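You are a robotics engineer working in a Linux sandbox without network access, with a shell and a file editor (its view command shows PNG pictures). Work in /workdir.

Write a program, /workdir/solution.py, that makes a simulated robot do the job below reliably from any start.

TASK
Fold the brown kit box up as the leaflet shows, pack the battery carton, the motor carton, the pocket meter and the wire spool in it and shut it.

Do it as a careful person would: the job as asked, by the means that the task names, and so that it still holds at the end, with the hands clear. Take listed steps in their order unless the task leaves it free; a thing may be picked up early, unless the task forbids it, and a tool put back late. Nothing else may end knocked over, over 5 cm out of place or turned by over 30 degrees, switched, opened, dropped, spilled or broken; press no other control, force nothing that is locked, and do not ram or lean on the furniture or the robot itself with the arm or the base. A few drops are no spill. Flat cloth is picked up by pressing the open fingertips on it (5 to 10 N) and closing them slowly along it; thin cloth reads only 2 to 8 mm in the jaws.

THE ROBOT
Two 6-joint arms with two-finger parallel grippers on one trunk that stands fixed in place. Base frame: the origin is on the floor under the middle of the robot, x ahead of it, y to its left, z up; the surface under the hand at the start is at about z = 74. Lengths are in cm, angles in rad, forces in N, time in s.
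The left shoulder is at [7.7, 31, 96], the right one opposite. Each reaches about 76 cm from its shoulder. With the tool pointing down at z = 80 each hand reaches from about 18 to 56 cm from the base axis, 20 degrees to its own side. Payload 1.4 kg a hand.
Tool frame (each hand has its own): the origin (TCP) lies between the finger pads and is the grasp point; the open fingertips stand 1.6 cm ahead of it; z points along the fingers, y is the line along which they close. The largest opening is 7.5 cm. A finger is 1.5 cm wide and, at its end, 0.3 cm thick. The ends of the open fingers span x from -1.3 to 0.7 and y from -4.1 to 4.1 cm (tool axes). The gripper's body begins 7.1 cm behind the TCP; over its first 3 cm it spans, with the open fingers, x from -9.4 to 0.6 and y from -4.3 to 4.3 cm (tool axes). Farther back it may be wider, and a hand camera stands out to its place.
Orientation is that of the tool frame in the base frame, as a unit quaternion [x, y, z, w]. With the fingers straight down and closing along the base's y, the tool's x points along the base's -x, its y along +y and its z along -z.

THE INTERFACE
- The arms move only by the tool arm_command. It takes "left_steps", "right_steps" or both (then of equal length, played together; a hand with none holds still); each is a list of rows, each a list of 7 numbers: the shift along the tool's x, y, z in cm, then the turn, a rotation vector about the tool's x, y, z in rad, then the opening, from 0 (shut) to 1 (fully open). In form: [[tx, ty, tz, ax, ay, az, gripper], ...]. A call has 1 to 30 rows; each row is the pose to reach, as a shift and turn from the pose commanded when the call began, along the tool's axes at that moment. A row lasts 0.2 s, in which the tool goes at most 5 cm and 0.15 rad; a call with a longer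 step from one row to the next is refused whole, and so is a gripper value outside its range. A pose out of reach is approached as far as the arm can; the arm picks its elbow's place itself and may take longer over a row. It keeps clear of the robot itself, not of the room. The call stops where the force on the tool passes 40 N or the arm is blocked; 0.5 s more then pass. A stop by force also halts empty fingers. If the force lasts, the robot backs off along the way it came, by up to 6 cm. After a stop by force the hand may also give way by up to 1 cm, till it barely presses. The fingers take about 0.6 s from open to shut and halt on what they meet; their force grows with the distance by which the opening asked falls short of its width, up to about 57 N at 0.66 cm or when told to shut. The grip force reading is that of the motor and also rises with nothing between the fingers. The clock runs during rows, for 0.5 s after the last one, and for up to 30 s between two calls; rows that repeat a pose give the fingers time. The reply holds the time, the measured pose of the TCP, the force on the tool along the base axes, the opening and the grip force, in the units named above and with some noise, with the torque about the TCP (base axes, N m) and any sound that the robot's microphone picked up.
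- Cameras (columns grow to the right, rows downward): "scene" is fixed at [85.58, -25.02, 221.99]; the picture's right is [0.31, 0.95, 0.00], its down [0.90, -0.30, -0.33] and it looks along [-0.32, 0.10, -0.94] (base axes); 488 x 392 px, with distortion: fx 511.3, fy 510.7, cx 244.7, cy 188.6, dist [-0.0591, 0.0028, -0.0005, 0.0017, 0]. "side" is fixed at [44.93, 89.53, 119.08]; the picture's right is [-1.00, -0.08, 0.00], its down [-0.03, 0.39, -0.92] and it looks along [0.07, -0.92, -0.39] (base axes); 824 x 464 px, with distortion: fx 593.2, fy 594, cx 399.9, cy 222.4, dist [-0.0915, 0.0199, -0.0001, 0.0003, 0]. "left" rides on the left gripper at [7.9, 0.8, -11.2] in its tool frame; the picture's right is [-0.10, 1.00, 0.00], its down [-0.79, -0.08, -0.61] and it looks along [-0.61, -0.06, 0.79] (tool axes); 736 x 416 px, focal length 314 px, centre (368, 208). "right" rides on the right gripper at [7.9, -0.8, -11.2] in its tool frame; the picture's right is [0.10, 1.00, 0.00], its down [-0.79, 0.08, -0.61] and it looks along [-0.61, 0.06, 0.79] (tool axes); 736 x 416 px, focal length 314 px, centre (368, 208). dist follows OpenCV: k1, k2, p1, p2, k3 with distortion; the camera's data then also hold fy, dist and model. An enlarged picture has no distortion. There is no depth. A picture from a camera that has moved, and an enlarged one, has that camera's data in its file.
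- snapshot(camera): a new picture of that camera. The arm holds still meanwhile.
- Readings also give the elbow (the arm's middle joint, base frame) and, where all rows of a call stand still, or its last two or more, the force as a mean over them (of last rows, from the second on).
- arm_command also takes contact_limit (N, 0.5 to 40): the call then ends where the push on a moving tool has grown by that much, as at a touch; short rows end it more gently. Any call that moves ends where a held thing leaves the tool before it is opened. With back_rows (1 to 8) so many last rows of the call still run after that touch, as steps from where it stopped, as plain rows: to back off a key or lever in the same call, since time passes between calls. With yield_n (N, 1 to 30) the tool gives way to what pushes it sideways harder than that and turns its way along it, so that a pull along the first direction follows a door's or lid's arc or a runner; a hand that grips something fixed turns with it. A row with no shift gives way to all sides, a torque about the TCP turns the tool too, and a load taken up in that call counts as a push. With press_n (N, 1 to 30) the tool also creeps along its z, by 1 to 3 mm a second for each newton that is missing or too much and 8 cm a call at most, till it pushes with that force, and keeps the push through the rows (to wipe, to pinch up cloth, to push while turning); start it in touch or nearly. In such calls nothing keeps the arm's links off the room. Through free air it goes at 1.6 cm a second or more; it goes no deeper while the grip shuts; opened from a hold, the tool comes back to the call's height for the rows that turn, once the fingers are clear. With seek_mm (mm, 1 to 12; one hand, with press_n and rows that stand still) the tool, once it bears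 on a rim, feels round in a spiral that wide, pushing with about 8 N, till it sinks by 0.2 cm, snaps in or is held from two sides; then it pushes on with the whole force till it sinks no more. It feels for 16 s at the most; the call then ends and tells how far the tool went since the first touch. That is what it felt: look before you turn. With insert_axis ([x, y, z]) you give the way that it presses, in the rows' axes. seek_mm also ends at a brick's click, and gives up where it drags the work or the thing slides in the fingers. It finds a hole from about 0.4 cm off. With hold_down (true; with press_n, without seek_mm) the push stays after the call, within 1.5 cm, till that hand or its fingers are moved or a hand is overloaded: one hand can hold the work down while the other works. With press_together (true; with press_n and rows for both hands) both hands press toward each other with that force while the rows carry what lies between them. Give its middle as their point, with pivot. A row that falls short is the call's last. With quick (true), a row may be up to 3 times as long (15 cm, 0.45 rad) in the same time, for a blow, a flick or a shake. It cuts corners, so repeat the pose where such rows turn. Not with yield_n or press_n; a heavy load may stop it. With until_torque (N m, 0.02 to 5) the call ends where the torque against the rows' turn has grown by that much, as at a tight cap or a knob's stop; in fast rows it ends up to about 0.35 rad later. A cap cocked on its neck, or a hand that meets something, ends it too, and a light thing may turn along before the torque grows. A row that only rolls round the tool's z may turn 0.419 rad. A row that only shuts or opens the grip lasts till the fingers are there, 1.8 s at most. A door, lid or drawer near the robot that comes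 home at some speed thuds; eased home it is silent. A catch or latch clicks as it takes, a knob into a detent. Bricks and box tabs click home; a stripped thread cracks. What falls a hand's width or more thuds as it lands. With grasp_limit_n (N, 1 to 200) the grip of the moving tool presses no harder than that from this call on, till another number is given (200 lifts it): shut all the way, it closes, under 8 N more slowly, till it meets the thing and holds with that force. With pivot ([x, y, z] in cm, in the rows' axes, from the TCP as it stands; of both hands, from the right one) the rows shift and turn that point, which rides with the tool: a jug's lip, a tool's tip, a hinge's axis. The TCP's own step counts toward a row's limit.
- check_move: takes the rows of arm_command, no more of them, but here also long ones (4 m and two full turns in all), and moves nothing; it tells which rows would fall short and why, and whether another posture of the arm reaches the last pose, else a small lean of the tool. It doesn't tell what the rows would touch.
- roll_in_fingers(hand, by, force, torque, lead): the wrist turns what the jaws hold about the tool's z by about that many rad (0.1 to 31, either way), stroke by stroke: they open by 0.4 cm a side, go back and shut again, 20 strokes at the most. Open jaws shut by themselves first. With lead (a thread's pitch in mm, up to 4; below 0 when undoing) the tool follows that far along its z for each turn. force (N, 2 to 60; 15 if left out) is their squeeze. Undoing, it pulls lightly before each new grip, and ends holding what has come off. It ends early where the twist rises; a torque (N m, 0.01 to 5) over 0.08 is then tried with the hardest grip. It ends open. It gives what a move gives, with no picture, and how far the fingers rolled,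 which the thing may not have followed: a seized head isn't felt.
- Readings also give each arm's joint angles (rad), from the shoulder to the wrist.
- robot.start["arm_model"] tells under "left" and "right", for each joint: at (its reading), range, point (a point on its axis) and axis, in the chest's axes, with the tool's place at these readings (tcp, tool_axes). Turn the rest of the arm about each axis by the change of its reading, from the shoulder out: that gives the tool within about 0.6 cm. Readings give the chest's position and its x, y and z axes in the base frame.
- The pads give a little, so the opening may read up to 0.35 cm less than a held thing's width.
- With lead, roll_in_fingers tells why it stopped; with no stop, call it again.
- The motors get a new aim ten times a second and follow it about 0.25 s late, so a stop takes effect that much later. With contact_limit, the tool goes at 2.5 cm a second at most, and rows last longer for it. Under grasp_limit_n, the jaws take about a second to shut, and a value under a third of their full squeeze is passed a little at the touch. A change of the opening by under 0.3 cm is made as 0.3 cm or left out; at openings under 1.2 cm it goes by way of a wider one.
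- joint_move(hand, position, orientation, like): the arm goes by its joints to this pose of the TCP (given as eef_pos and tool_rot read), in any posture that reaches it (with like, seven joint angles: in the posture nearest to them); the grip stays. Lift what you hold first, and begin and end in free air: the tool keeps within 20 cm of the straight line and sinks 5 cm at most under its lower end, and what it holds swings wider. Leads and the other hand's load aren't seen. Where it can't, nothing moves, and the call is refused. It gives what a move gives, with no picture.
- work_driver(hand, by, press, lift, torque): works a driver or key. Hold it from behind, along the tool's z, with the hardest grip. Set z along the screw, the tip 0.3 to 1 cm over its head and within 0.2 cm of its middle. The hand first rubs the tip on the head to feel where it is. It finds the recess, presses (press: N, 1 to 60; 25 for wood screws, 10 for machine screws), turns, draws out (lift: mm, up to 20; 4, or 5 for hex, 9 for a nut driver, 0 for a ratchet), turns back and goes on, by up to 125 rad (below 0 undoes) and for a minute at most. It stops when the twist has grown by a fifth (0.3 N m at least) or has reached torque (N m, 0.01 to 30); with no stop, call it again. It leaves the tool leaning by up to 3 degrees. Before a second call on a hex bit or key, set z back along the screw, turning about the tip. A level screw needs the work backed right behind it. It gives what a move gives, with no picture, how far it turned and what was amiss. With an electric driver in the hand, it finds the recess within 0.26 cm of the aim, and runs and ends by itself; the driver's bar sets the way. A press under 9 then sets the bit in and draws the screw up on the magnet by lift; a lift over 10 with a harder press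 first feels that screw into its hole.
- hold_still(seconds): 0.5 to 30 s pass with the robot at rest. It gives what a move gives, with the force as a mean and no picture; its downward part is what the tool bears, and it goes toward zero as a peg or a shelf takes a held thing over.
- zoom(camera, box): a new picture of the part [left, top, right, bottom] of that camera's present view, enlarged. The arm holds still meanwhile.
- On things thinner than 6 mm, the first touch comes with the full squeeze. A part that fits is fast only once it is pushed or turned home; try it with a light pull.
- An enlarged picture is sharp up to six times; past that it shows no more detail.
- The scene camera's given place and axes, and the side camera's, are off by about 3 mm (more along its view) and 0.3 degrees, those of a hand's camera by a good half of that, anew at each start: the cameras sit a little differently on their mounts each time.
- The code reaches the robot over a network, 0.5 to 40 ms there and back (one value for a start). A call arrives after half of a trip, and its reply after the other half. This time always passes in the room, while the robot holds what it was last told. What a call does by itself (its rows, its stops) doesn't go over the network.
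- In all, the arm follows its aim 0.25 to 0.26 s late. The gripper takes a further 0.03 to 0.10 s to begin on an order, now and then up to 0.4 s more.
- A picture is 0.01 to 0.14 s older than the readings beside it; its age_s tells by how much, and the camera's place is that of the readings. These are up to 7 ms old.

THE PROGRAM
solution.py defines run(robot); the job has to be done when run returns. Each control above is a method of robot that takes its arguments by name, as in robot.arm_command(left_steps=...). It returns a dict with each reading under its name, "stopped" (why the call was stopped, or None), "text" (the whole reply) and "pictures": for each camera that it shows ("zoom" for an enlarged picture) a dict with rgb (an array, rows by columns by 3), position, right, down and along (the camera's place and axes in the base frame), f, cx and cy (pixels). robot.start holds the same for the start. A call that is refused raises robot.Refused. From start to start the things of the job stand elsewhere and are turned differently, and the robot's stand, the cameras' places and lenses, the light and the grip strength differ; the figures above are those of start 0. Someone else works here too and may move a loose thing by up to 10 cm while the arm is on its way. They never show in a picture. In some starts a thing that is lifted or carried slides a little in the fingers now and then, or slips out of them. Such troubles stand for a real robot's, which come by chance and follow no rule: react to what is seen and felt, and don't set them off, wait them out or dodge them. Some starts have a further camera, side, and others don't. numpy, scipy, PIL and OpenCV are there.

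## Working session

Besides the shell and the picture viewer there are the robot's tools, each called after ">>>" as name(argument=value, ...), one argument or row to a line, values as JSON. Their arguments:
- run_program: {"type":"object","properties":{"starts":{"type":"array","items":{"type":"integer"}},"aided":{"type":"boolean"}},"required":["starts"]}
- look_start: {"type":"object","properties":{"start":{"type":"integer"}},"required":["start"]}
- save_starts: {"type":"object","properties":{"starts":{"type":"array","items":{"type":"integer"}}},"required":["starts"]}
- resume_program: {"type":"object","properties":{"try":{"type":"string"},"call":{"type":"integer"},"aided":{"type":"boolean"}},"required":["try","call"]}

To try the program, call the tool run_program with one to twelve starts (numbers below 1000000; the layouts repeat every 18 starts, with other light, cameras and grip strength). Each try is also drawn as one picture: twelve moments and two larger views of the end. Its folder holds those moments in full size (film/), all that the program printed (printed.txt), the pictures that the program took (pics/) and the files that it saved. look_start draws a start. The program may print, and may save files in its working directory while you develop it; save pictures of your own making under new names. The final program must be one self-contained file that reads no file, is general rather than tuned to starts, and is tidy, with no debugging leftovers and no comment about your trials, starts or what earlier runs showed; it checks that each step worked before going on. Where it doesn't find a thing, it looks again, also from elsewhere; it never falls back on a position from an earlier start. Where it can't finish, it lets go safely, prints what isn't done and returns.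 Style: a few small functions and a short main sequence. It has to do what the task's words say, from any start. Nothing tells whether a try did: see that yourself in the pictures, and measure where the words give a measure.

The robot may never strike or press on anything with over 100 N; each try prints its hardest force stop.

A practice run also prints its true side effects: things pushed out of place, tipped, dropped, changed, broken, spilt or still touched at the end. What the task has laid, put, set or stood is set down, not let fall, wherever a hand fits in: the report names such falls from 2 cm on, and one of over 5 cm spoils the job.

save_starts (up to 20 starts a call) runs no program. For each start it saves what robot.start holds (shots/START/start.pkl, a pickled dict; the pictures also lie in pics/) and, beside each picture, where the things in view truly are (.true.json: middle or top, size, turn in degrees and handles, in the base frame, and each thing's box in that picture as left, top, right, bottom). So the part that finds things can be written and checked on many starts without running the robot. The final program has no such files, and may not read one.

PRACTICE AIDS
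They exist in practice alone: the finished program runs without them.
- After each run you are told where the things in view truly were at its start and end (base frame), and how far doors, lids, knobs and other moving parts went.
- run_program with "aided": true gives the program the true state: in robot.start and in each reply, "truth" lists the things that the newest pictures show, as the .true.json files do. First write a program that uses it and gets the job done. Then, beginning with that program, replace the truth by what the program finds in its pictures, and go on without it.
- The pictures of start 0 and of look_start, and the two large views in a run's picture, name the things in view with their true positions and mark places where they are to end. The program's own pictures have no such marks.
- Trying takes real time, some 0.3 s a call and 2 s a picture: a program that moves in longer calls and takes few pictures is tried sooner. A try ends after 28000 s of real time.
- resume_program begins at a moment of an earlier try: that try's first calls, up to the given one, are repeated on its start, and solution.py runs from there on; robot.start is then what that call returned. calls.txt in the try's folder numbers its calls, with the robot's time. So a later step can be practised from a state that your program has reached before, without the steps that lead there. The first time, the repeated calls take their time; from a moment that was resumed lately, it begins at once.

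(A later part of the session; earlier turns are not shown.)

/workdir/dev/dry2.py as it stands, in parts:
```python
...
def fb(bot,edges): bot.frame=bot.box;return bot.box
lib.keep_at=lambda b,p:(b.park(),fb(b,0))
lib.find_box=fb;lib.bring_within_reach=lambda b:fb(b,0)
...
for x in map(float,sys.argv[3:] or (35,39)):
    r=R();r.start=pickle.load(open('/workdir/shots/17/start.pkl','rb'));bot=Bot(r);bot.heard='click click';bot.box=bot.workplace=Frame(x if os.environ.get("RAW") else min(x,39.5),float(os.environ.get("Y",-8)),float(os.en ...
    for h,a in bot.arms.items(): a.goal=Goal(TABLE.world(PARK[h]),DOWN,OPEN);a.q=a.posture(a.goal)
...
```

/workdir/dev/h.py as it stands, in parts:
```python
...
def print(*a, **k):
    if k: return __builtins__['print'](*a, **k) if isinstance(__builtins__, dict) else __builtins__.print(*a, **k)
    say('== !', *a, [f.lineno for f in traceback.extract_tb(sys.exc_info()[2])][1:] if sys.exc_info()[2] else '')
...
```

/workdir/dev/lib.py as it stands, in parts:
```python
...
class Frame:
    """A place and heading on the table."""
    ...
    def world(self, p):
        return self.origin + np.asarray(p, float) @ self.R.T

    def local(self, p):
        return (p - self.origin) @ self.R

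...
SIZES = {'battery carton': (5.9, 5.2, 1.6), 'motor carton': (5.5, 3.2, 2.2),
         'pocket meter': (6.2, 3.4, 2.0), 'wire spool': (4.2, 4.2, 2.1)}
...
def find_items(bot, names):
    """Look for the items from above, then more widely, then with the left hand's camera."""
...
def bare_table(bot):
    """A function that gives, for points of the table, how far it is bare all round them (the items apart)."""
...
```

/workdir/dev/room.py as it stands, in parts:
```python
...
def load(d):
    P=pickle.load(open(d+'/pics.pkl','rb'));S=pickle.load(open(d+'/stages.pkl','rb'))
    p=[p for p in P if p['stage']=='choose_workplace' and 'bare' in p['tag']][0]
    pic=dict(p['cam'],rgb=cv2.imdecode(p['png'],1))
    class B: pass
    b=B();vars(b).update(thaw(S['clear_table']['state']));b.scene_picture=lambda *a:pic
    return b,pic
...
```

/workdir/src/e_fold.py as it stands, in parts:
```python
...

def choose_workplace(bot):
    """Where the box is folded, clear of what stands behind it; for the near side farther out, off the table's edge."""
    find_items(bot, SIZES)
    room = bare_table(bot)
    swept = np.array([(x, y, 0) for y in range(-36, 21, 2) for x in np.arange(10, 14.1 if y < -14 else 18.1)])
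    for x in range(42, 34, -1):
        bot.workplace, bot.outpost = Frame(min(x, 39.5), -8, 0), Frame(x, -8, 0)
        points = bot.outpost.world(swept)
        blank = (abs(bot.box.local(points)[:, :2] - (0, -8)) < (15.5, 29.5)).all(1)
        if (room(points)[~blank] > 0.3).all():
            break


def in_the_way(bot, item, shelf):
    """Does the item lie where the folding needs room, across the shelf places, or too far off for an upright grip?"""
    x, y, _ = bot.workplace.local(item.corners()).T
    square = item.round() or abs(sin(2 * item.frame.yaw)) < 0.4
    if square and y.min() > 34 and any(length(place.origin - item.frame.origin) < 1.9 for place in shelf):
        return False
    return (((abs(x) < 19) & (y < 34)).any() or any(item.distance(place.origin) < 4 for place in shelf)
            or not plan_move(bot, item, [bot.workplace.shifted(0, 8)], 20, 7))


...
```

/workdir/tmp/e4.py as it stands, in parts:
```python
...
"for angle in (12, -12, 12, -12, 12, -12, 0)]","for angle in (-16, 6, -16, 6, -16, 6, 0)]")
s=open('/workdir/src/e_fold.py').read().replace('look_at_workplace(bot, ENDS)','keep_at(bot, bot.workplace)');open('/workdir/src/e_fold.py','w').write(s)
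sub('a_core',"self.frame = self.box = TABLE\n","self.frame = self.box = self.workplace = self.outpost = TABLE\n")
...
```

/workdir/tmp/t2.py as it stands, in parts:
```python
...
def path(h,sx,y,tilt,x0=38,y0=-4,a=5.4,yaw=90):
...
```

View /workdir/tmp/a.png

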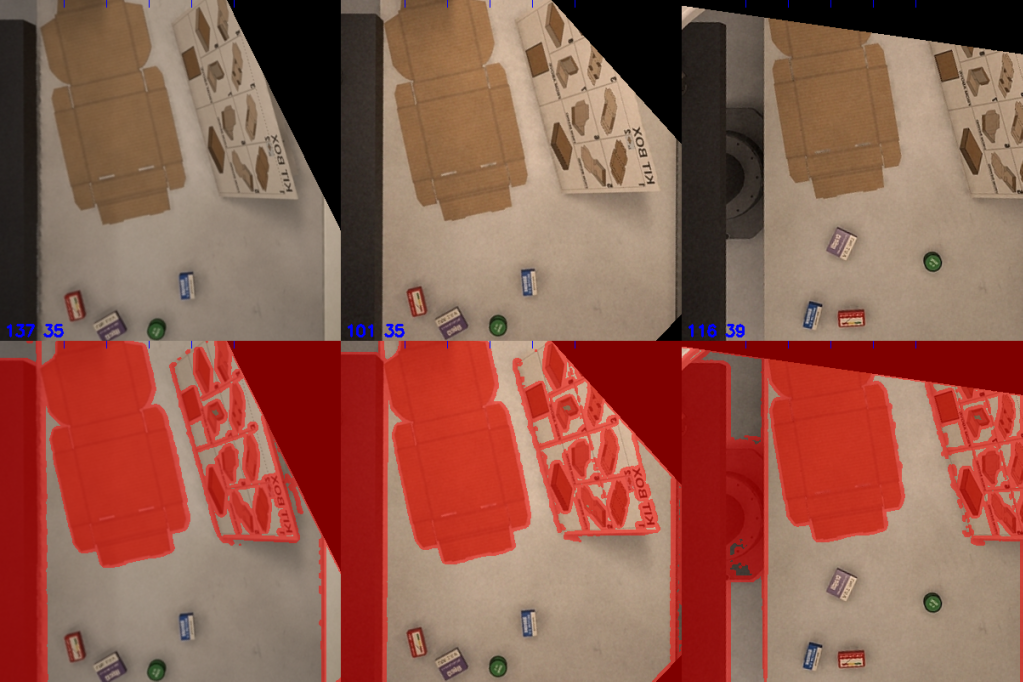

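```bash
cd /workdir && python3 - <<'E'
import re
p='src/e_fold.py';s=open(p).read()
a=s.index('def choose_workplace');b=s.index('def in_the_way')
s=s[:a]+'''def choose_workplace(bot):
    """Where the box is folded, clear of what stands behind it; for the near side farther out, off the table's edge."""
    def roomiest(least, most, yaws, beyond):
        def crowding(place):
            points = place.world([(x, y, 0) for y in range(-30, 21, 2) for x in range(10, 15 if y < -14 else beyond + 1)])
            blank = (abs(bot.box.local(points)[:, :2] - (0, -8)) < (15.5, 29.5)).all(1)
            return (room(points)[~blank] < 0.3).sum() - (place.x + place.yaw / 4) / 3
        least = np.clip(bot.box.x - 3, least, most)
        return min((Frame(x, -8, yaw) for x in np.linspace(least, most, 6) for yaw in yaws), key=crowding)
    find_items(bot, SIZES)
    room = bare_table(bot)
    bot.workplace, bot.outpost = roomiest(35, 39.5, (0,), 18), roomiest(37, 42, (0, -6, -12), 15)


'''+s[b:]
open(p,'w').write(s)
E
./B final; cat > tmp/r.py <<'E'
import sys,glob;sys.path.insert(0,'/workdir/dev')
from room import *
lib.find_items=lambda *a:None
o={}
for d in sorted(glob.glob('/workdir/runs/1[01][0-9]_start*')):
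    if d[14:17] in ('106','108'): continue
    try: b,pic=load(d)
    except Exception as e: continue
    n=int(d.split('start')[1]);choose_workplace(b)
    o.setdefault(n%18,[]).append('%.1f/%.1f,%d'%(b.workplace.x,b.outpost.x,b.outpost.yaw))
print('; '.join('%d: %s'%(k,' '.join(o[k])) for k in sorted(o)))
E
python3 tmp/r.py; sed -i 's/bot.outpost=Frame(x,-8,0)/bot.outpost=Frame(x,-8,float(os.environ.get("OY",0)))/; s/lib.keep_at=lambda b,p:(b.park(),fb(b,0))/lib.keep_at=lambda b,p:(b.park(),fb(b,0))/' dev/dry2.py; for w in 0 -6 -12 -17; do echo $w; OY=$w python3 dev/dry2.py fold_far_side fold_near_side 35 37 39 42; done
```

```text
0: 39.5/42.0,0; 1: 36.8/41.0,-6 36.8/40.0,-6; 2: 39.5/42.0,0; 3: 39.5/42.0,0 39.5/42.0,0 39.5/42.0,0; 4: 37.7/41.0,0 38.6/41.0,0 38.6/42.0,0; 5: 39.5/42.0,0 39.5/42.0,0 39.5/42.0,0; 6: 39.5/42.0,0 39.5/42.0,0; 7: 39.5/42.0,0 39.5/42.0,0 39.5/42.0,0; 8: 39.5/42.0,0 39.5/42.0,0; 9: 39.5/42.0,0 39.5/42.0,0 39.5/42.0,0; 10: 39.5/42.0,0 39.5/42.0,0; 11: 35.0/38.0,-12 35.0/38.0,-12; 12: 39.5/42.0,0 39.5/42.0,0; 13: 39.5/42.0,0; 14: 39.5/42.0,0; 15: 38.5/41.2,0 38.0/40.2,0; 16: 36.8/40.0,0 37.7/40.0,0; 17: 39.5/41.3,0
0
35.0 raise_side plate1.0:1080; pinch_side plate0.4:1059
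37.0 pinch_side plate2.4:1059
39.0 
42.0 
-6
35.0 raise_side plate1.8:1080; pinch_side plate1.2:1059
37.0 
39.0 
42.0 
-12
35.0 pinch_side plate2.1:1059
37.0 
39.0 
42.0 
-17
35.0 
37.0 
39.0 
42.0 
```

```bash
cd /workdir && grep -B2 -A2 -m1 "force on" runs/110_start141/log.txt | cut -c1-150; ./S 110_start141 crease_near_side 1 40 150 | grep -E "crease_near_:11(3[0-9])|== !" | sed -E 's/\|l.*//' | head -24
```

```text
#174 bring_wit.slide_box:998  |r g7.51 -3.2,-4.0,6.6 e-0.2,0.0,0.1 F1,-1,0
#175 bring_wit.slide_box:998  |r g7.51 -2.8,-3.8,1.5 e0.2,0.2,0.2 F0,-0,2
#176 !! ['stopped in row 3 (right hand): the force on the tool passed its limit at 40 N (the readings are from after the stop); the commanded pose is 
#178 bring_wit.slide_box:999  |r g7.51 -3.1,-4.1,2.1 e0.0,0.0,0.0 F0,1,0
== ! fold_far_side: stopped in row 3 (right hand): the force on the tool passed its limit at 40 N (the readings are from after the stop); the commande
#277 crease_near_:1131 RS=134 |r g1.68 -5.9,-3.5,2.5 e0.4,0,0.2 F-8,-1,4
#278 crease_near_:1131 RBE=-8 RFE=-8 RS=139 |r g1.71 -5.7,-3.6,2.1 e0,-0.1,0 F-11,-1,11
#279 crease_near_:1131 RBE=-16 RFE=-16 RS=143 |r g1.71 -5.7,-3.7,1.8 e-0.4,-0.2,0 F-5,1,18
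#283 crease_near_:1131 RBE=-4 RFE=-4 RS=87 B3.3,0.6,0 y-2 t0 
#283 crease_near_:1131  B3.3,0.6,0 y-2 t0 |r g1.59 -5.4,-5.3,0.2 e-0.4,-1.8,-1.3 F-7,0,16
== ! crease_near_side: the finger slid off the near side [1133]
#309 crease_near_:1131 RS=136 |r g1.68 -5.7,-3.4,2.5 e0.6,0.1,0.3 F-7,0,1
#310 crease_near_:1131 RBE=-11 RFE=-11 RS=140 |r g1.68 -5.5,-3.5,2.2 e0.1,0,0.1 F-9,0,10
#311 crease_near_:1131 RBE=-18 RFE=-18 RS=143 |r g1.68 -5.7,-3.6,1.9 e-0.4,-0.1,0 F-8,1,15
#315 crease_near_:1131 RBE=-4 RFE=-4 RS=90 B3.0,0.2,0 y1 t0 
#315 crease_near_:1131  B3.0,0.2,0 y1 t0 |r g1.57 -5.4,-5.4,0.2 e-0.4,-1.9,-1.3 F-3,1,13
== ! crease_near_side: the finger slid off the near side [1133]
#341 crease_near_:1131 RS=136 B0.2,0,0 |r g1.65 -5.8,-3.5,2.4 e0.4,0,0.1 F-6,0,2
#342 crease_near_:1131 RBE=-11 RFE=-11 RS=140 B0.2,0,0 |r g1.65 -5.7,-3.7,2.1 e0,-0.2,0 F-6,0,6
```

```bash
cd /workdir && grep -E "^#(280|281|282|283|312) " runs/110_start141/log.txt | cut -c1-160 | head -4; for d in runs/10[79]_* runs/110_*; do ./S $(basename $d) crease_near_side 1 22 150 | grep -E "crease_near_:11(3[0-9])" | sed -n '4p' | sed -E 's/^#[0-9]+ [a-z_]+:[0-9]+ //; s/RBE=[-0-9]+ RFE=[-0-9]+ //; s/ y-?[0-9]+ t0//'; done | sort | awk 'NR%2' | tr '\n' ';'
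```

```text
#280 !! ['stopped in row 2 (right hand): the held thing left the tool; the commanded pose is now the measured one'] stopped in row 2 (right hand): the held thin
#283 run.crease_near_:1131 RBE=-4 RFE=-4 RS=87 B3.3,0.6,0.0 y-2 t0 |l g3.89 3.4,4.3,-0.1 e-0.1,0.3,-0.4 F-3,1,15 |r g1.59 -5.4,-5.3,0.2 e-0.4,-1.8,-1.3 F-7,0,16
#283 run.crease_near_:1131  B3.3,0.6,0.0 y-2 t0 |r g1.59 -5.4,-5.3,0.2 e-0.4,-1.8,-1.3 F-7,0,16
#312 !! ['stopped in row 2 (right hand): the held thing left the tool; the commanded pose is now the measured one'] stopped in row 2 (right hand): the held thin
B0.2,0,0 |r g1.68 -5.6,-3.8,1.6 e-0.7,-0.3,0.1 F-7,0,24;RS=144 |r g1.73 -5.7,-3.6,1.8 e-0.7,-0.1,0.3 F-5,-2,26;RS=146 |r g1.70 -5.1,-3.7,1.8 e-0.2,-0.2,0.3 F-9,1,26;RS=146 |r g1.72 -5.4,-3.7,1.7 e-0.4,-0.2,0.2 F-7,-1,25;RS=147 B0.2,-0.2,0 |r g1.79 -4.9,-3.8,1.5 e0,-0.3,0 F-9,0,22;RS=147 |r g1.68 -5.4,-3.7,1.6 e-0.5,-0.2,0.1 F-6,1,24;RS=148 |r g1.65 -5.2,-3.7,1.7 e-0.2,-0.2,0.1 F-7,3,22;RS=148 |r g1.67 -5.0,-3.5,1.8 e0,0,0.3 F-6,2,25;RS=148 |r g1.70 -5.1,-3.7,1.6 e-0.2,-0.2,0.1 F-7,2,24;RS=150 B0.2,-0.1,0 |r g1.65 -4.9,-3.7,1.7 e0.1,-0.2,0.2 F-6,1,24;
```

```bash
cd /workdir && ./B; rm -rf dev/src_111; cp -r src dev/src_111
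```

```text
(no output)
```

>>> run_program(
  starts=[145,147,148,155,144,146,157,161],
  aided=true,
)

```text
start 145: the program ran to its end; ended at 1123 s after 553 calls; force stops 0; side effects: none; picture: runs/111_start145/film.png
truly, at the start (base frame, cm): brown kit box middle [32.0, -14.7, 74.1], turned 169.0 degrees; battery carton middle [28.2, 15.4, 74.8], turned -9.0 degrees; brown kit box inside top [31.9, -14.9, 74.3], turned 169.0 degrees; motor carton middle [30.6, 25.7, 75.1], turned 96.0 degrees; pocket meter middle [40.6, 16.7, 75.0], turned -72.0 degrees; wire spool middle [44.8, 36.9, 75.0], turned 178.0 degrees; brown kit box front wall middle [34.2, -3.4, 74.1], turned to -0.0 degrees (shut 90.0, open 0.0); brown kit box wall top middle [34.8, -0.7, 74.1], turned to -0.0 degrees (shut 90.0, open 0.0); brown kit box right side middle [21.1, -12.5, 74.1], turned to 0.0 degrees (shut 90.0, open 0.0); brown kit box inner wall middle [35.3, 2.0, 74.1], turned to 0.0 degrees (shut 90.0, open 0.0); brown kit box right front ear middle [23.4, -1.0, 74.1], turned to -0.0 degrees (shut 90.0, open 0.0); brown kit box left side middle [42.8, -16.9, 74.1], turned to 0.0 degrees (shut 90.0, open 0.0); brown kit box left front ear middle [45.1, -5.4, 74.1], turned to -0.0 degrees (shut 90.0, open 0.0); brown kit box back wall middle [29.7, -26.1, 74.1], turned to -0.0 degrees (shut 90.0, open 0.0); brown kit box right back ear middle [18.9, -23.8, 74.1], turned to 0.0 degrees (shut 90.0, open 0.0); brown kit box left back ear middle [40.5, -28.2, 74.1], turned to 0.0 degrees (shut 90.0, open 0.0)
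truly, at the end (base frame, cm): brown kit box middle [41.2, 1.1, 74.1], turned 169.0 degrees; battery carton middle [44.0, -2.7, 75.1], turned -12.0 degrees; brown kit box inside top [41.2, 0.9, 74.3], turned 169.0 degrees; motor carton middle [37.2, -1.3, 75.4], turned 169.0 degrees; pocket meter middle [45.4, 3.9, 75.3], turned -11.0 degrees; wire spool middle [38.6, 5.1, 75.3], turned 179.0 degrees
truly, parts that move: brown kit box front wall turns from 90 (shut) to 0 (open) degrees: -0 at the start, -0 to 90.6 on the way, 89.4 at the end; brown kit box wall top turns from 90 (shut) to 0 (open) degrees: -0 at the start, -0.1 to 97.4 on the way, 87.4 at the end; brown kit box right side turns from 90 (shut) to 0 (open) degrees: 0 at the start, 0 to 145.9 on the way, 89.5 at the end; brown kit box inner wall turns from 90 (shut) to 0 (open) degrees: 0 at the start, -0.1 to 106.2 on the way, 91.8 at the end; brown kit box right front ear turns from 90 (shut) to 0 (open) degrees: -0 at the start, -27 to 147.2 on the way, 89.6 at the end; brown kit box left side turns from 90 (shut) to 0 (open) degrees: 0 at the start, 0 to 120.7 on the way, 89.5 at the end; brown kit box left front ear turns from 90 (shut) to 0 (open) degrees: -0 at the start, -0 to 150 on the way, 89.6 at the end; brown kit box back wall turns from 90 (shut) to 0 (open) degrees: -0 at the start, -0.7 to 90.5 on the way, 89.1 at the end

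start 147: the program ran to its end; ended at 1133 s after 557 calls; force stops 0; side effects: none; picture: runs/111_start147/film.png
truly, at the start (base frame, cm): brown kit box middle [48.1, -15.3, 74.1], turned -175.0 degrees; battery carton middle [38.4, 19.2, 74.8], turned 78.0 degrees; brown kit box inside top [48.1, -15.5, 74.3], turned -175.0 degrees; motor carton middle [42.7, 9.0, 75.1], turned -166.0 degrees; pocket meter middle [55.1, 16.1, 75.0], turned 149.0 degrees; wire spool middle [55.1, 24.9, 75.0], turned -73.0 degrees; brown kit box right front ear middle [36.0, -4.6, 74.1], turned to -0.0 degrees (shut 90.0, open 0.0); brown kit box right side middle [37.0, -16.3, 74.1], turned to 0.0 degrees (shut 90.0, open 0.0); brown kit box front wall middle [47.0, -3.8, 74.1], turned to -0.0 degrees (shut 90.0, open 0.0); brown kit box wall top middle [46.8, -1.1, 74.1], turned to -0.0 degrees (shut 90.0, open 0.0); brown kit box inner wall middle [46.5, 1.6, 74.1], turned to 0.0 degrees (shut 90.0, open 0.0); brown kit box right back ear middle [38.1, -27.8, 74.1], turned to 0.0 degrees (shut 90.0, open 0.0); brown kit box back wall middle [49.1, -26.8, 74.1], turned to -0.0 degrees (shut 90.0, open 0.0); brown kit box left front ear middle [58.0, -2.6, 74.1], turned to -0.0 degrees (shut 90.0, open 0.0); brown kit box left side middle [59.1, -14.3, 74.1], turned to 0.0 degrees (shut 90.0, open 0.0); brown kit box right lid wing middle [40.1, -39.1, 74.1], turned to 0.0 degrees (shut 90.0, open 0.0)
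truly, at the end (base frame, cm): brown kit box middle [40.4, 1.2, 74.1], turned 169.0 degrees; battery carton middle [43.1, -2.3, 75.1], turned 169.0 degrees; brown kit box inside top [40.4, 1.0, 74.3], turned 169.0 degrees; motor carton middle [36.5, -1.0, 75.4], turned 169.0 degrees; pocket meter middle [44.7, 4.2, 75.3], turned 169.0 degrees; wire spool middle [37.5, 5.7, 75.3], turned 4.0 degrees
truly, parts that move: brown kit box right front ear turns from 90 (shut) to 0 (open) degrees: -0 at the start, -28.4 to 147.2 on the way, 89.6 at the end; brown kit box right side turns from 90 (shut) to 0 (open) degrees: 0 at the start, 0 to 146.9 on the way, 89.6 at the end; brown kit box front wall turns from 90 (shut) to 0 (open) degrees: -0 at the start, -0 to 90.6 on the way, 89.4 at the end; brown kit box wall top turns from 90 (shut) to 0 (open) degrees: -0 at the start, -0.2 to 97.5 on the way, 87.3 at the end; brown kit box inner wall turns from 90 (shut) to 0 (open) degrees: 0 at the start, -0.1 to 109.1 on the way, 91.8 at the end; brown kit box right back ear turns from 90 (shut) to 0 (open) degrees: 0 at the start, -28.4 to 160 on the way, 90.1 at the end; brown kit box back wall turns from 90 (shut) to 0 (open) degrees: -0 at the start, -1.2 to 90.5 on the way, 88 at the end; brown kit box left front ear turns from 90 (shut) to 0 (open) degrees: -0 at the start, -0 to 145.8 on the way, 89.6 at the end

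start 148: the program ran to its end; ended at 1370 s after 698 calls; force stops 0; side effects: none; picture: runs/111_start148/film.png
truly, at the start (base frame, cm): brown kit box middle [37.3, -13.9, 74.1], turned 167.0 degrees; battery carton middle [29.8, 24.0, 74.8], turned 165.0 degrees; brown kit box inside top [37.2, -14.0, 74.3], turned 167.0 degrees; motor carton middle [46.8, 11.7, 75.1], turned -11.0 degrees; pocket meter middle [37.5, 15.8, 75.0], turned -69.0 degrees; wire spool middle [28.1, 12.9, 75.0], turned -84.0 degrees; brown kit box right side middle [26.5, -11.4, 74.1], turned to 0.0 degrees (shut 90.0, open 0.0); brown kit box right front ear middle [29.2, 0.1, 74.1], turned to -0.0 degrees (shut 90.0, open 0.0); brown kit box front wall middle [39.9, -2.6, 74.1], turned to -0.0 degrees (shut 90.0, open 0.0); brown kit box wall top middle [40.5, 0.1, 74.1], turned to -0.0 degrees (shut 90.0, open 0.0); brown kit box right back ear middle [23.9, -22.6, 74.1], turned to 0.0 degrees (shut 90.0, open 0.0); brown kit box inner wall middle [41.1, 2.7, 74.1], turned to 0.0 degrees (shut 90.0, open 0.0); brown kit box back wall middle [34.6, -25.2, 74.1], turned to -0.0 degrees (shut 90.0, open 0.0); brown kit box left side middle [48.0, -16.4, 74.1], turned to 0.0 degrees (shut 90.0, open 0.0); brown kit box left front ear middle [50.7, -5.0, 74.1], turned to -0.0 degrees (shut 90.0, open 0.0); brown kit box right lid wing middle [22.2, -33.9, 74.1], turned to 0.0 degrees (shut 90.0, open 0.0)
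truly, at the end (base frame, cm): brown kit box middle [41.0, 1.6, 74.1], turned 166.0 degrees; battery carton middle [43.6, -2.9, 75.1], turned 166.0 degrees; brown kit box inside top [40.9, 1.4, 74.3], turned 166.0 degrees; motor carton middle [37.0, -1.1, 75.4], turned -14.0 degrees; pocket meter middle [45.7, 3.7, 75.3], turned -14.0 degrees; wire spool middle [38.4, 5.3, 75.3], turned -61.0 degrees; brown kit box right front ear middle [37.5, 11.6, 76.6], turned to 89.6 degrees (shut 90.0, open 0.0)
truly, parts that move: brown kit box right side turns from 90 (shut) to 0 (open) degrees: 0 at the start, 0 to 141.5 on the way, 89 at the end; brown kit box right front ear turns from 90 (shut) to 0 (open) degrees: -0 at the start, -13.1 to 153.6 on the way, 89.6 at the end; brown kit box front wall turns from 90 (shut) to 0 (open) degrees: -0 at the start, -0 to 90.7 on the way, 89.4 at the end; brown kit box wall top turns from 90 (shut) to 0 (open) degrees: -0 at the start, -0 to 98.3 on the way, 85.8 at the end; brown kit box right back ear turns from 90 (shut) to 0 (open) degrees: 0 at the start, -13.1 to 162.1 on the way, 88.4 at the end; brown kit box inner wall turns from 90 (shut) to 0 (open) degrees: 0 at the start, 0 to 107.7 on the way, 93.3 at the end; brown kit box back wall turns from 90 (shut) to 0 (open) degrees: -0 at the start, -1.2 to 90.6 on the way, 50 at the end; brown kit box left side turns from 90 (shut) to 0 (open) degrees: 0 at the start, 0 to 119.6 on the way, 89 at the end

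start 155: the program ran to its end; ended at 1066 s after 559 calls; force stops 0; side effects: none; picture: runs/111_start155/film.png
truly, at the start (base frame, cm): brown kit box middle [33.2, -18.1, 74.1], turned 168.0 degrees; battery carton middle [31.3, 26.1, 74.8], turned -29.0 degrees; brown kit box inside top [33.1, -18.3, 74.3], turned 168.0 degrees; motor carton middle [49.2, 16.4, 75.1], turned 85.0 degrees; pocket meter middle [23.2, 21.0, 75.0], turned -104.0 degrees; wire spool middle [42.1, 26.5, 75.0], turned -67.0 degrees; brown kit box right front ear middle [24.9, -4.3, 74.1], turned to -0.0 degrees (shut 90.0, open 0.0); brown kit box front wall middle [35.7, -6.8, 74.1], turned to -0.0 degrees (shut 90.0, open 0.0); brown kit box right side middle [22.4, -15.7, 74.1], turned to 0.0 degrees (shut 90.0, open 0.0); brown kit box wall top middle [36.3, -4.1, 74.1], turned to -0.0 degrees (shut 90.0, open 0.0); brown kit box inner wall middle [36.9, -1.5, 74.1], turned to 0.0 degrees (shut 90.0, open 0.0); brown kit box left front ear middle [46.5, -9.0, 74.1], turned to -0.0 degrees (shut 90.0, open 0.0); brown kit box right back ear middle [19.9, -27.0, 74.1], turned to 0.0 degrees (shut 90.0, open 0.0); brown kit box left side middle [44.0, -20.5, 74.1], turned to 0.0 degrees (shut 90.0, open 0.0); brown kit box back wall middle [30.7, -29.4, 74.1], turned to -0.0 degrees (shut 90.0, open 0.0); brown kit box left back ear middle [41.5, -31.7, 74.1], turned to 0.0 degrees (shut 90.0, open 0.0)
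truly, at the end (base frame, cm): brown kit box middle [35.5, -7.0, 74.1], turned 179.0 degrees; battery carton middle [34.0, 30.1, 74.8], turned -1.0 degrees; brown kit box inside top [35.5, -7.2, 74.3], turned 179.0 degrees; motor carton middle [54.6, 30.1, 75.1], turned 179.0 degrees; pocket meter middle [48.1, 29.7, 75.0], turned -177.0 degrees; wire spool middle [41.1, 30.1, 75.0], turned -44.0 degrees; brown kit box lid flap middle [34.9, -40.3, 74.2], turned to 0.0 degrees (shut 90.0, open 0.0); brown kit box right lid wing middle [25.0, -29.8, 74.2], turned to 0.2 degrees (shut 90.0, open 0.0); brown kit box lid middle [35.1, -29.7, 74.1], turned to 0.0 degrees (shut 90.0, open 0.0); brown kit box left lid wing middle [45.2, -30.2, 74.2], turned to 0.2 degrees (shut 90.0, open 0.0); brown kit box right back ear middle [29.4, -16.1, 76.6], turned to 83.5 degrees (shut 90.0, open 0.0); brown kit box back wall middle [35.3, -18.6, 74.1], turned to 0.0 degrees (shut 90.0, open 0.0); brown kit box left back ear middle [41.9, -16.1, 77.1], turned to 87.8 degrees (shut 90.0, open 0.0); leaflet middle [60.5, -27.0, 87.3], turned -105.0 degrees
truly, parts that move: brown kit box right front ear turns from 90 (shut) to 0 (open) degrees: -0 at the start, -70.4 to 152.1 on the way, 87.2 at the end; brown kit box front wall turns from 90 (shut) to 0 (open) degrees: -0 at the start, -0.1 to 90.6 on the way, 51.8 at the end; brown kit box right side turns from 90 (shut) to 0 (open) degrees: 0 at the start, 0 to 158.4 on the way, 89.8 at the end; brown kit box wall top turns from 90 (shut) to 0 (open) degrees: -0 at the start, -0.3 to 93.8 on the way, 46.1 at the end; brown kit box inner wall turns from 90 (shut) to 0 (open) degrees: 0 at the start, -0.1 to 113.9 on the way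, 59.6 at the end; brown kit box left front ear turns from 90 (shut) to 0 (open) degrees: -0 at the start, -0.1 to 151.7 on the way, 82.9 at the end; brown kit box right back ear turns from 90 (shut) to 0 (open) degrees: 0 at the start, -70.4 to 160.2 on the way, 83.5 at the end; brown kit box left side turns from 90 (shut) to 0 (open) degrees: 0 at the start, 0 to 121.1 on the way, 77.4 at the end

start 144: the program ran to its end; ended at 1175 s after 596 calls; force stops 0; side effects: none; picture: runs/111_start144/film.png
truly, at the start (base frame, cm): brown kit box middle [41.7, -27.0, 74.1], turned -170.0 degrees; battery carton middle [42.9, 27.7, 74.8], turned 105.0 degrees; brown kit box inside top [41.7, -27.2, 74.3], turned -170.0 degrees; motor carton middle [42.5, 6.3, 75.1], turned 75.0 degrees; pocket meter middle [68.8, 7.2, 75.0], turned -96.0 degrees; wire spool middle [46.1, 16.0, 75.0], turned -116.0 degrees; brown kit box right front ear middle [28.9, -17.3, 74.1], turned to -0.0 degrees (shut 90.0, open 0.0); brown kit box inner wall middle [38.9, -10.2, 74.1], turned to 0.0 degrees (shut 90.0, open 0.0); brown kit box wall top middle [39.3, -12.9, 74.1], turned to -0.0 degrees (shut 90.0, open 0.0); brown kit box front wall middle [39.8, -15.6, 74.1], turned to -0.0 degrees (shut 90.0, open 0.0); brown kit box right side middle [30.8, -28.9, 74.1], turned to 0.0 degrees (shut 90.0, open 0.0); brown kit box left front ear middle [50.6, -13.6, 74.1], turned to -0.0 degrees (shut 90.0, open 0.0); brown kit box left side middle [52.6, -25.2, 74.1], turned to 0.0 degrees (shut 90.0, open 0.0); brown kit box right back ear middle [32.8, -40.2, 74.1], turned to 0.0 degrees (shut 90.0, open 0.0); brown kit box back wall middle [43.7, -38.4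, 74.1], turned to -0.0 degrees (shut 90.0, open 0.0); brown kit box left back ear middle [54.5, -36.5, 74.1], turned to 0.0 degrees (shut 90.0, open 0.0)
truly, at the end (base frame, cm): brown kit box middle [41.4, 1.0, 74.1], turned 169.0 degrees; battery carton middle [43.9, -2.8, 75.1], turned 168.0 degrees; brown kit box inside top [41.4, 0.9, 74.3], turned 169.0 degrees; motor carton middle [37.2, -1.6, 75.4], turned 169.0 degrees; pocket meter middle [45.1, 4.0, 75.3], turned -11.0 degrees; wire spool middle [38.4, 4.9, 75.3], turned -75.0 degrees
truly, parts that move: brown kit box right front ear turns from 90 (shut) to 0 (open) degrees: -0 at the start, -24.9 to 151.2 on the way, 89.6 at the end; brown kit box inner wall turns from 90 (shut) to 0 (open) degrees: 0 at the start, -0.1 to 109.9 on the way, 91 at the end; brown kit box wall top turns from 90 (shut) to 0 (open) degrees: -0 at the start, -0.1 to 97.2 on the way, 88.1 at the end; brown kit box front wall turns from 90 (shut) to 0 (open) degrees: -0 at the start, -0 to 90.6 on the way, 89.4 at the end; brown kit box right side turns from 90 (shut) to 0 (open) degrees: 0 at the start, 0 to 145.2 on the way, 89.5 at the end; brown kit box left front ear turns from 90 (shut) to 0 (open) degrees: -0 at the start, -0 to 148.4 on the way, 89.6 at the end; brown kit box left side turns from 90 (shut) to 0 (open) degrees: 0 at the start, 0 to 122.4 on the way, 89.5 at the end; brown kit box right back ear turns from 90 (shut) to 0 (open) degrees: 0 at the start, -24.9 to 159.9 on the way, 91.1 at the end

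start 146: the program ran to its end; ended at 1043 s after 543 calls; force stops 0; side effects: none; picture: runs/111_start146/film.png
truly, at the start (base frame, cm): brown kit box middle [38.2, -5.9, 74.1], turned 150.0 degrees; battery carton middle [38.7, 26.8, 74.8], turned -158.0 degrees; brown kit box inside top [38.1, -6.0, 74.3], turned 150.0 degrees; motor carton middle [66.0, 28.5, 75.1], turned 178.0 degrees; pocket meter middle [30.0, 33.0, 75.0], turned -50.0 degrees; wire spool middle [54.7, 14.3, 75.0], turned 92.0 degrees; brown kit box right side middle [28.5, -0.4, 74.1], turned to 0.0 degrees (shut 90.0, open 0.0); brown kit box right back ear middle [22.9, -10.4, 74.1], turned to 0.0 degrees (shut 90.0, open 0.0); brown kit box right front ear middle [34.4, 9.8, 74.1], turned to -0.0 degrees (shut 90.0, open 0.0); brown kit box back wall middle [32.4, -15.9, 74.1], turned to -0.0 degrees (shut 90.0, open 0.0); brown kit box front wall middle [43.9, 4.2, 74.1], turned to -0.0 degrees (shut 90.0, open 0.0); brown kit box wall top middle [45.3, 6.6, 74.1], turned to -0.0 degrees (shut 90.0, open 0.0); brown kit box right lid wing middle [18.0, -20.8, 74.1], turned to 0.0 degrees (shut 90.0, open 0.0); brown kit box inner wall middle [46.6, 8.9, 74.1], turned to -0.0 degrees (shut 90.0, open 0.0); brown kit box left side middle [47.8, -11.3, 74.1], turned to 0.0 degrees (shut 90.0, open 0.0); brown kit box lid middle [27.0, -25.5, 74.1], turned to 0.0 degrees (shut 90.0, open 0.0)
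truly, at the end (base frame, cm): brown kit box middle [40.1, -5.4, 74.2], turned -179.0 degrees; battery carton middle [41.7, 29.5, 74.8], turned -180.0 degrees; brown kit box inside top [40.1, -5.6, 74.3], turned -179.0 degrees; motor carton middle [55.5, 29.7, 75.1], turned -179.0 degrees; pocket meter middle [48.8, 29.6, 75.0], turned 1.0 degrees; wire spool middle [35.0, 29.6, 75.0], turned 12.0 degrees; brown kit box lid flap middle [40.7, -38.6, 74.2], turned to 0.0 degrees (shut 90.0, open 0.0); brown kit box right lid wing middle [30.4, -28.5, 74.2], turned to 0.2 degrees (shut 90.0, open 0.0); brown kit box lid middle [40.5, -28.0, 74.1], turned to 0.0 degrees (shut 90.0, open 0.0); brown kit box left lid wing middle [50.5, -28.2, 74.2], turned to 0.2 degrees (shut 90.0, open 0.0); brown kit box right back ear middle [34.3, -14.8, 76.5], turned to 79.3 degrees (shut 90.0, open 0.0); brown kit box back wall middle [40.3, -17.0, 74.2], turned to -0.0 degrees (shut 90.0, open 0.0)
truly, parts that move: brown kit box right side turns from 90 (shut) to 0 (open) degrees: 0 at the start, 0 to 159.8 on the way, 91.7 at the end; brown kit box right back ear turns from 90 (shut) to 0 (open) degrees: 0 at the start, -74.8 to 162.7 on the way, 79.3 at the end; brown kit box right front ear turns from 90 (shut) to 0 (open) degrees: -0 at the start, -74.8 to 145.4 on the way, 88.5 at the end; brown kit box back wall turns from 90 (shut) to 0 (open) degrees: -0 at the start, -1.2 to 0.9 on the way, -0 at the end; brown kit box front wall turns from 90 (shut) to 0 (open) degrees: -0 at the start, -0 to 90.5 on the way, 51.2 at the end; brown kit box wall top turns from 90 (shut) to 0 (open) degrees: -0 at the start, -0.1 to 74.7 on the way, 38.8 at the end; brown kit box right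 lid wing turns from 90 (shut) to 0 (open) degrees: 0 at the start, 0 to 0.3 on the way, 0.2 at the end; brown kit box inner wall turns from 90 (shut) to 0 (open) degrees: -0 at the start, -0 to 113.5 on the way, 64.3 at the end

start 157: the program ran to its end; ended at 1114 s after 548 calls; force stops 0; side effects: none; picture: runs/111_start157/film.png
truly, at the start (base frame, cm): brown kit box middle [34.2, -22.4, 74.1], turned -177.0 degrees; battery carton middle [43.1, 24.6, 74.8], turned -74.0 degrees; brown kit box inside top [34.2, -22.5, 74.3], turned -177.0 degrees; motor carton middle [49.6, 5.6, 75.1], turned 162.0 degrees; pocket meter middle [56.4, -2.9, 75.0], turned 51.0 degrees; wire spool middle [39.0, 3.7, 75.0], turned 50.0 degrees; brown kit box front wall middle [33.5, -10.8, 74.1], turned to -0.0 degrees (shut 90.0, open 0.0); brown kit box wall top middle [33.4, -8.1, 74.1], turned to -0.0 degrees (shut 90.0, open 0.0); brown kit box right front ear middle [22.5, -11.3, 74.1], turned to -0.0 degrees (shut 90.0, open 0.0); brown kit box inner wall middle [33.2, -5.4, 74.1], turned to 0.0 degrees (shut 90.0, open 0.0); brown kit box right side middle [23.2, -23.0, 74.1], turned to 0.0 degrees (shut 90.0, open 0.0); brown kit box left front ear middle [44.6, -10.0, 74.1], turned to -0.0 degrees (shut 90.0, open 0.0); brown kit box left side middle [45.3, -21.7, 74.1], turned to 0.0 degrees (shut 90.0, open 0.0); brown kit box back wall middle [34.9, -33.9, 74.1], turned to -0.0 degrees (shut 90.0, open 0.0); brown kit box right back ear middle [23.9, -34.5, 74.1], turned to 0.0 degrees (shut 90.0, open 0.0); brown kit box left back ear middle [45.9, -33.2, 74.1], turned to 0.0 degrees (shut 90.0, open 0.0)
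truly, at the end (base frame, cm): brown kit box middle [41.0, 1.2, 74.1], turned 170.0 degrees; battery carton middle [43.8, -2.3, 75.1], turned -10.0 degrees; brown kit box inside top [40.9, 1.0, 74.3], turned 170.0 degrees; motor carton middle [36.8, -1.1, 75.4], turned 169.0 degrees; pocket meter middle [45.0, 4.1, 75.3], turned 170.0 degrees; wire spool middle [38.2, 5.3, 75.3], turned -2.0 degrees
truly, parts that move: brown kit box front wall turns from 90 (shut) to 0 (open) degrees: -0 at the start, -0 to 90.5 on the way, 89.4 at the end; brown kit box wall top turns from 90 (shut) to 0 (open) degrees: -0 at the start, -0.1 to 97.3 on the way, 87.8 at the end; brown kit box right front ear turns from 90 (shut) to 0 (open) degrees: -0 at the start, -74.1 to 148.5 on the way, 89.6 at the end; brown kit box inner wall turns from 90 (shut) to 0 (open) degrees: 0 at the start, -0.1 to 108.5 on the way, 91.4 at the end; brown kit box right side turns from 90 (shut) to 0 (open) degrees: 0 at the start, 0 to 159.6 on the way, 90 at the end; brown kit box left front ear turns from 90 (shut) to 0 (open) degrees: -0 at the start, -0 to 148 on the way, 89.6 at the end; brown kit box left side turns from 90 (shut) to 0 (open) degrees: 0 at the start, 0 to 121.2 on the way, 89.5 at the end; brown kit box back wall turns from 90 (shut) to 0 (open) degrees: -0 at the start, -1.6 to 90.5 on the way, 88.8 at the end

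start 161: the program ran to its end; ended at 1080 s after 562 calls; force stops 0; side effects: none; picture: runs/111_start161/film.png
truly, at the start (base frame, cm): brown kit box middle [40.8, 5.0, 74.1], turned -178.0 degrees; battery carton middle [63.6, 24.4, 74.8], turned -121.0 degrees; brown kit box inside top [40.9, 4.9, 74.3], turned -178.0 degrees; motor carton middle [29.4, 28.1, 75.1], turned -89.0 degrees; pocket meter middle [60.7, 7.6, 75.0], turned 176.0 degrees; wire spool middle [37.8, 31.6, 75.0], turned 59.0 degrees; brown kit box inner wall middle [40.4, 22.0, 74.1], turned to 0.0 degrees (shut 90.0, open 0.0); brown kit box lid flap middle [41.7, -28.2, 74.1], turned to 0.0 degrees (shut 90.0, open 0.0); brown kit box right front ear middle [29.5, 16.5, 74.1], turned to -0.0 degrees (shut 90.0, open 0.0); brown kit box wall top middle [40.5, 19.3, 74.1], turned to -0.0 degrees (shut 90.0, open 0.0); brown kit box front wall middle [40.5, 16.6, 74.1], turned to -0.0 degrees (shut 90.0, open 0.0); brown kit box right lid wing middle [31.4, -18.2, 74.1], turned to 0.0 degrees (shut 90.0, open 0.0); brown kit box lid middle [41.5, -17.6, 74.1], turned to 0.0 degrees (shut 90.0, open 0.0); brown kit box left front ear middle [51.6, 17.1, 74.1], turned to -0.0 degrees (shut 90.0, open 0.0); brown kit box right side middle [29.8, 4.7, 74.1], turned to 0.0 degrees (shut 90.0, open 0.0); brown kit box left lid wing middle [51.5, -17.6, 74.1], turned to 0.0 degrees (shut 90.0, open 0.0)
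truly, at the end (base frame, cm): brown kit box middle [40.0, -3.0, 74.1], turned 179.0 degrees; battery carton middle [54.6, 29.8, 74.8], turned -91.0 degrees; brown kit box inside top [40.0, -3.2, 74.3], turned 179.0 degrees; motor carton middle [47.9, 29.9, 75.1], turned -1.0 degrees; pocket meter middle [33.9, 30.0, 75.0], turned 180.0 degrees; wire spool middle [41.0, 29.9, 75.0], turned 87.0 degrees; brown kit box left back ear middle [46.7, -11.9, 77.3], turned to 89.6 degrees (shut 90.0, open 0.0); brown kit box left side middle [49.4, -3.1, 76.5], turned to 72.1 degrees (shut 90.0, open 0.0); brown kit box back wall middle [39.8, -14.6, 74.1], turned to -0.0 degrees (shut 90.0, open 0.0); brown kit box right back ear middle [33.8, -12.4, 76.6], turned to 76.8 degrees (shut 90.0, open 0.0); brown kit box left front ear middle [46.7, 6.0, 77.3], turned to 84.8 degrees (shut 90.0, open 0.0); brown kit box right side middle [31.3, -2.9, 76.6], turned to 89.0 degrees (shut 90.0, open 0.0); brown kit box left lid wing middle [49.8, -26.1, 74.2], turned to 0.6 degrees (shut 90.0, open 0.0); brown kit box lid middle [39.7, -25.6, 74.1], turned to -0.0 degrees (shut 90.0, open 0.0); brown kit box inner wall middle [40.1, 7.0, 79.6], turned to 62.7 degrees (shut 90.0, open 0.0); brown kit box front wall middle [40.1, 7.7, 76.0], turned to 50.9 degrees (shut 90.0, open 0.0)
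truly, parts that move: brown kit box inner wall turns from 90 (shut) to 0 (open) degrees: 0 at the start, -0.1 to 112.7 on the way, 62.7 at the end; brown kit box lid flap turns from 90 (shut) to 0 (open) degrees: 0 at the start, 0 to 0.1 on the way, 0.1 at the end; brown kit box right front ear turns from 90 (shut) to 0 (open) degrees: -0 at the start, -75.6 to 147.5 on the way, 86.5 at the end; brown kit box wall top turns from 90 (shut) to 0 (open) degrees: -0 at the start, -0.1 to 78.5 on the way, 40.8 at the end; brown kit box front wall turns from 90 (shut) to 0 (open) degrees: -0 at the start, -0 to 90.5 on the way, 50.9 at the end; brown kit box right lid wing turns from 90 (shut) to 0 (open) degrees: 0 at the start, 0 to 0.3 on the way, 0.3 at the end; brown kit box lid turns from 90 (shut) to 0 (open) degrees: 0 at the start, -0.4 to 0.1 on the way, -0 at the end; brown kit box left front ear turns from 90 (shut) to 0 (open) degrees: -0 at the start, -0.2 to 147.8 on the way, 84.8 at the end
```

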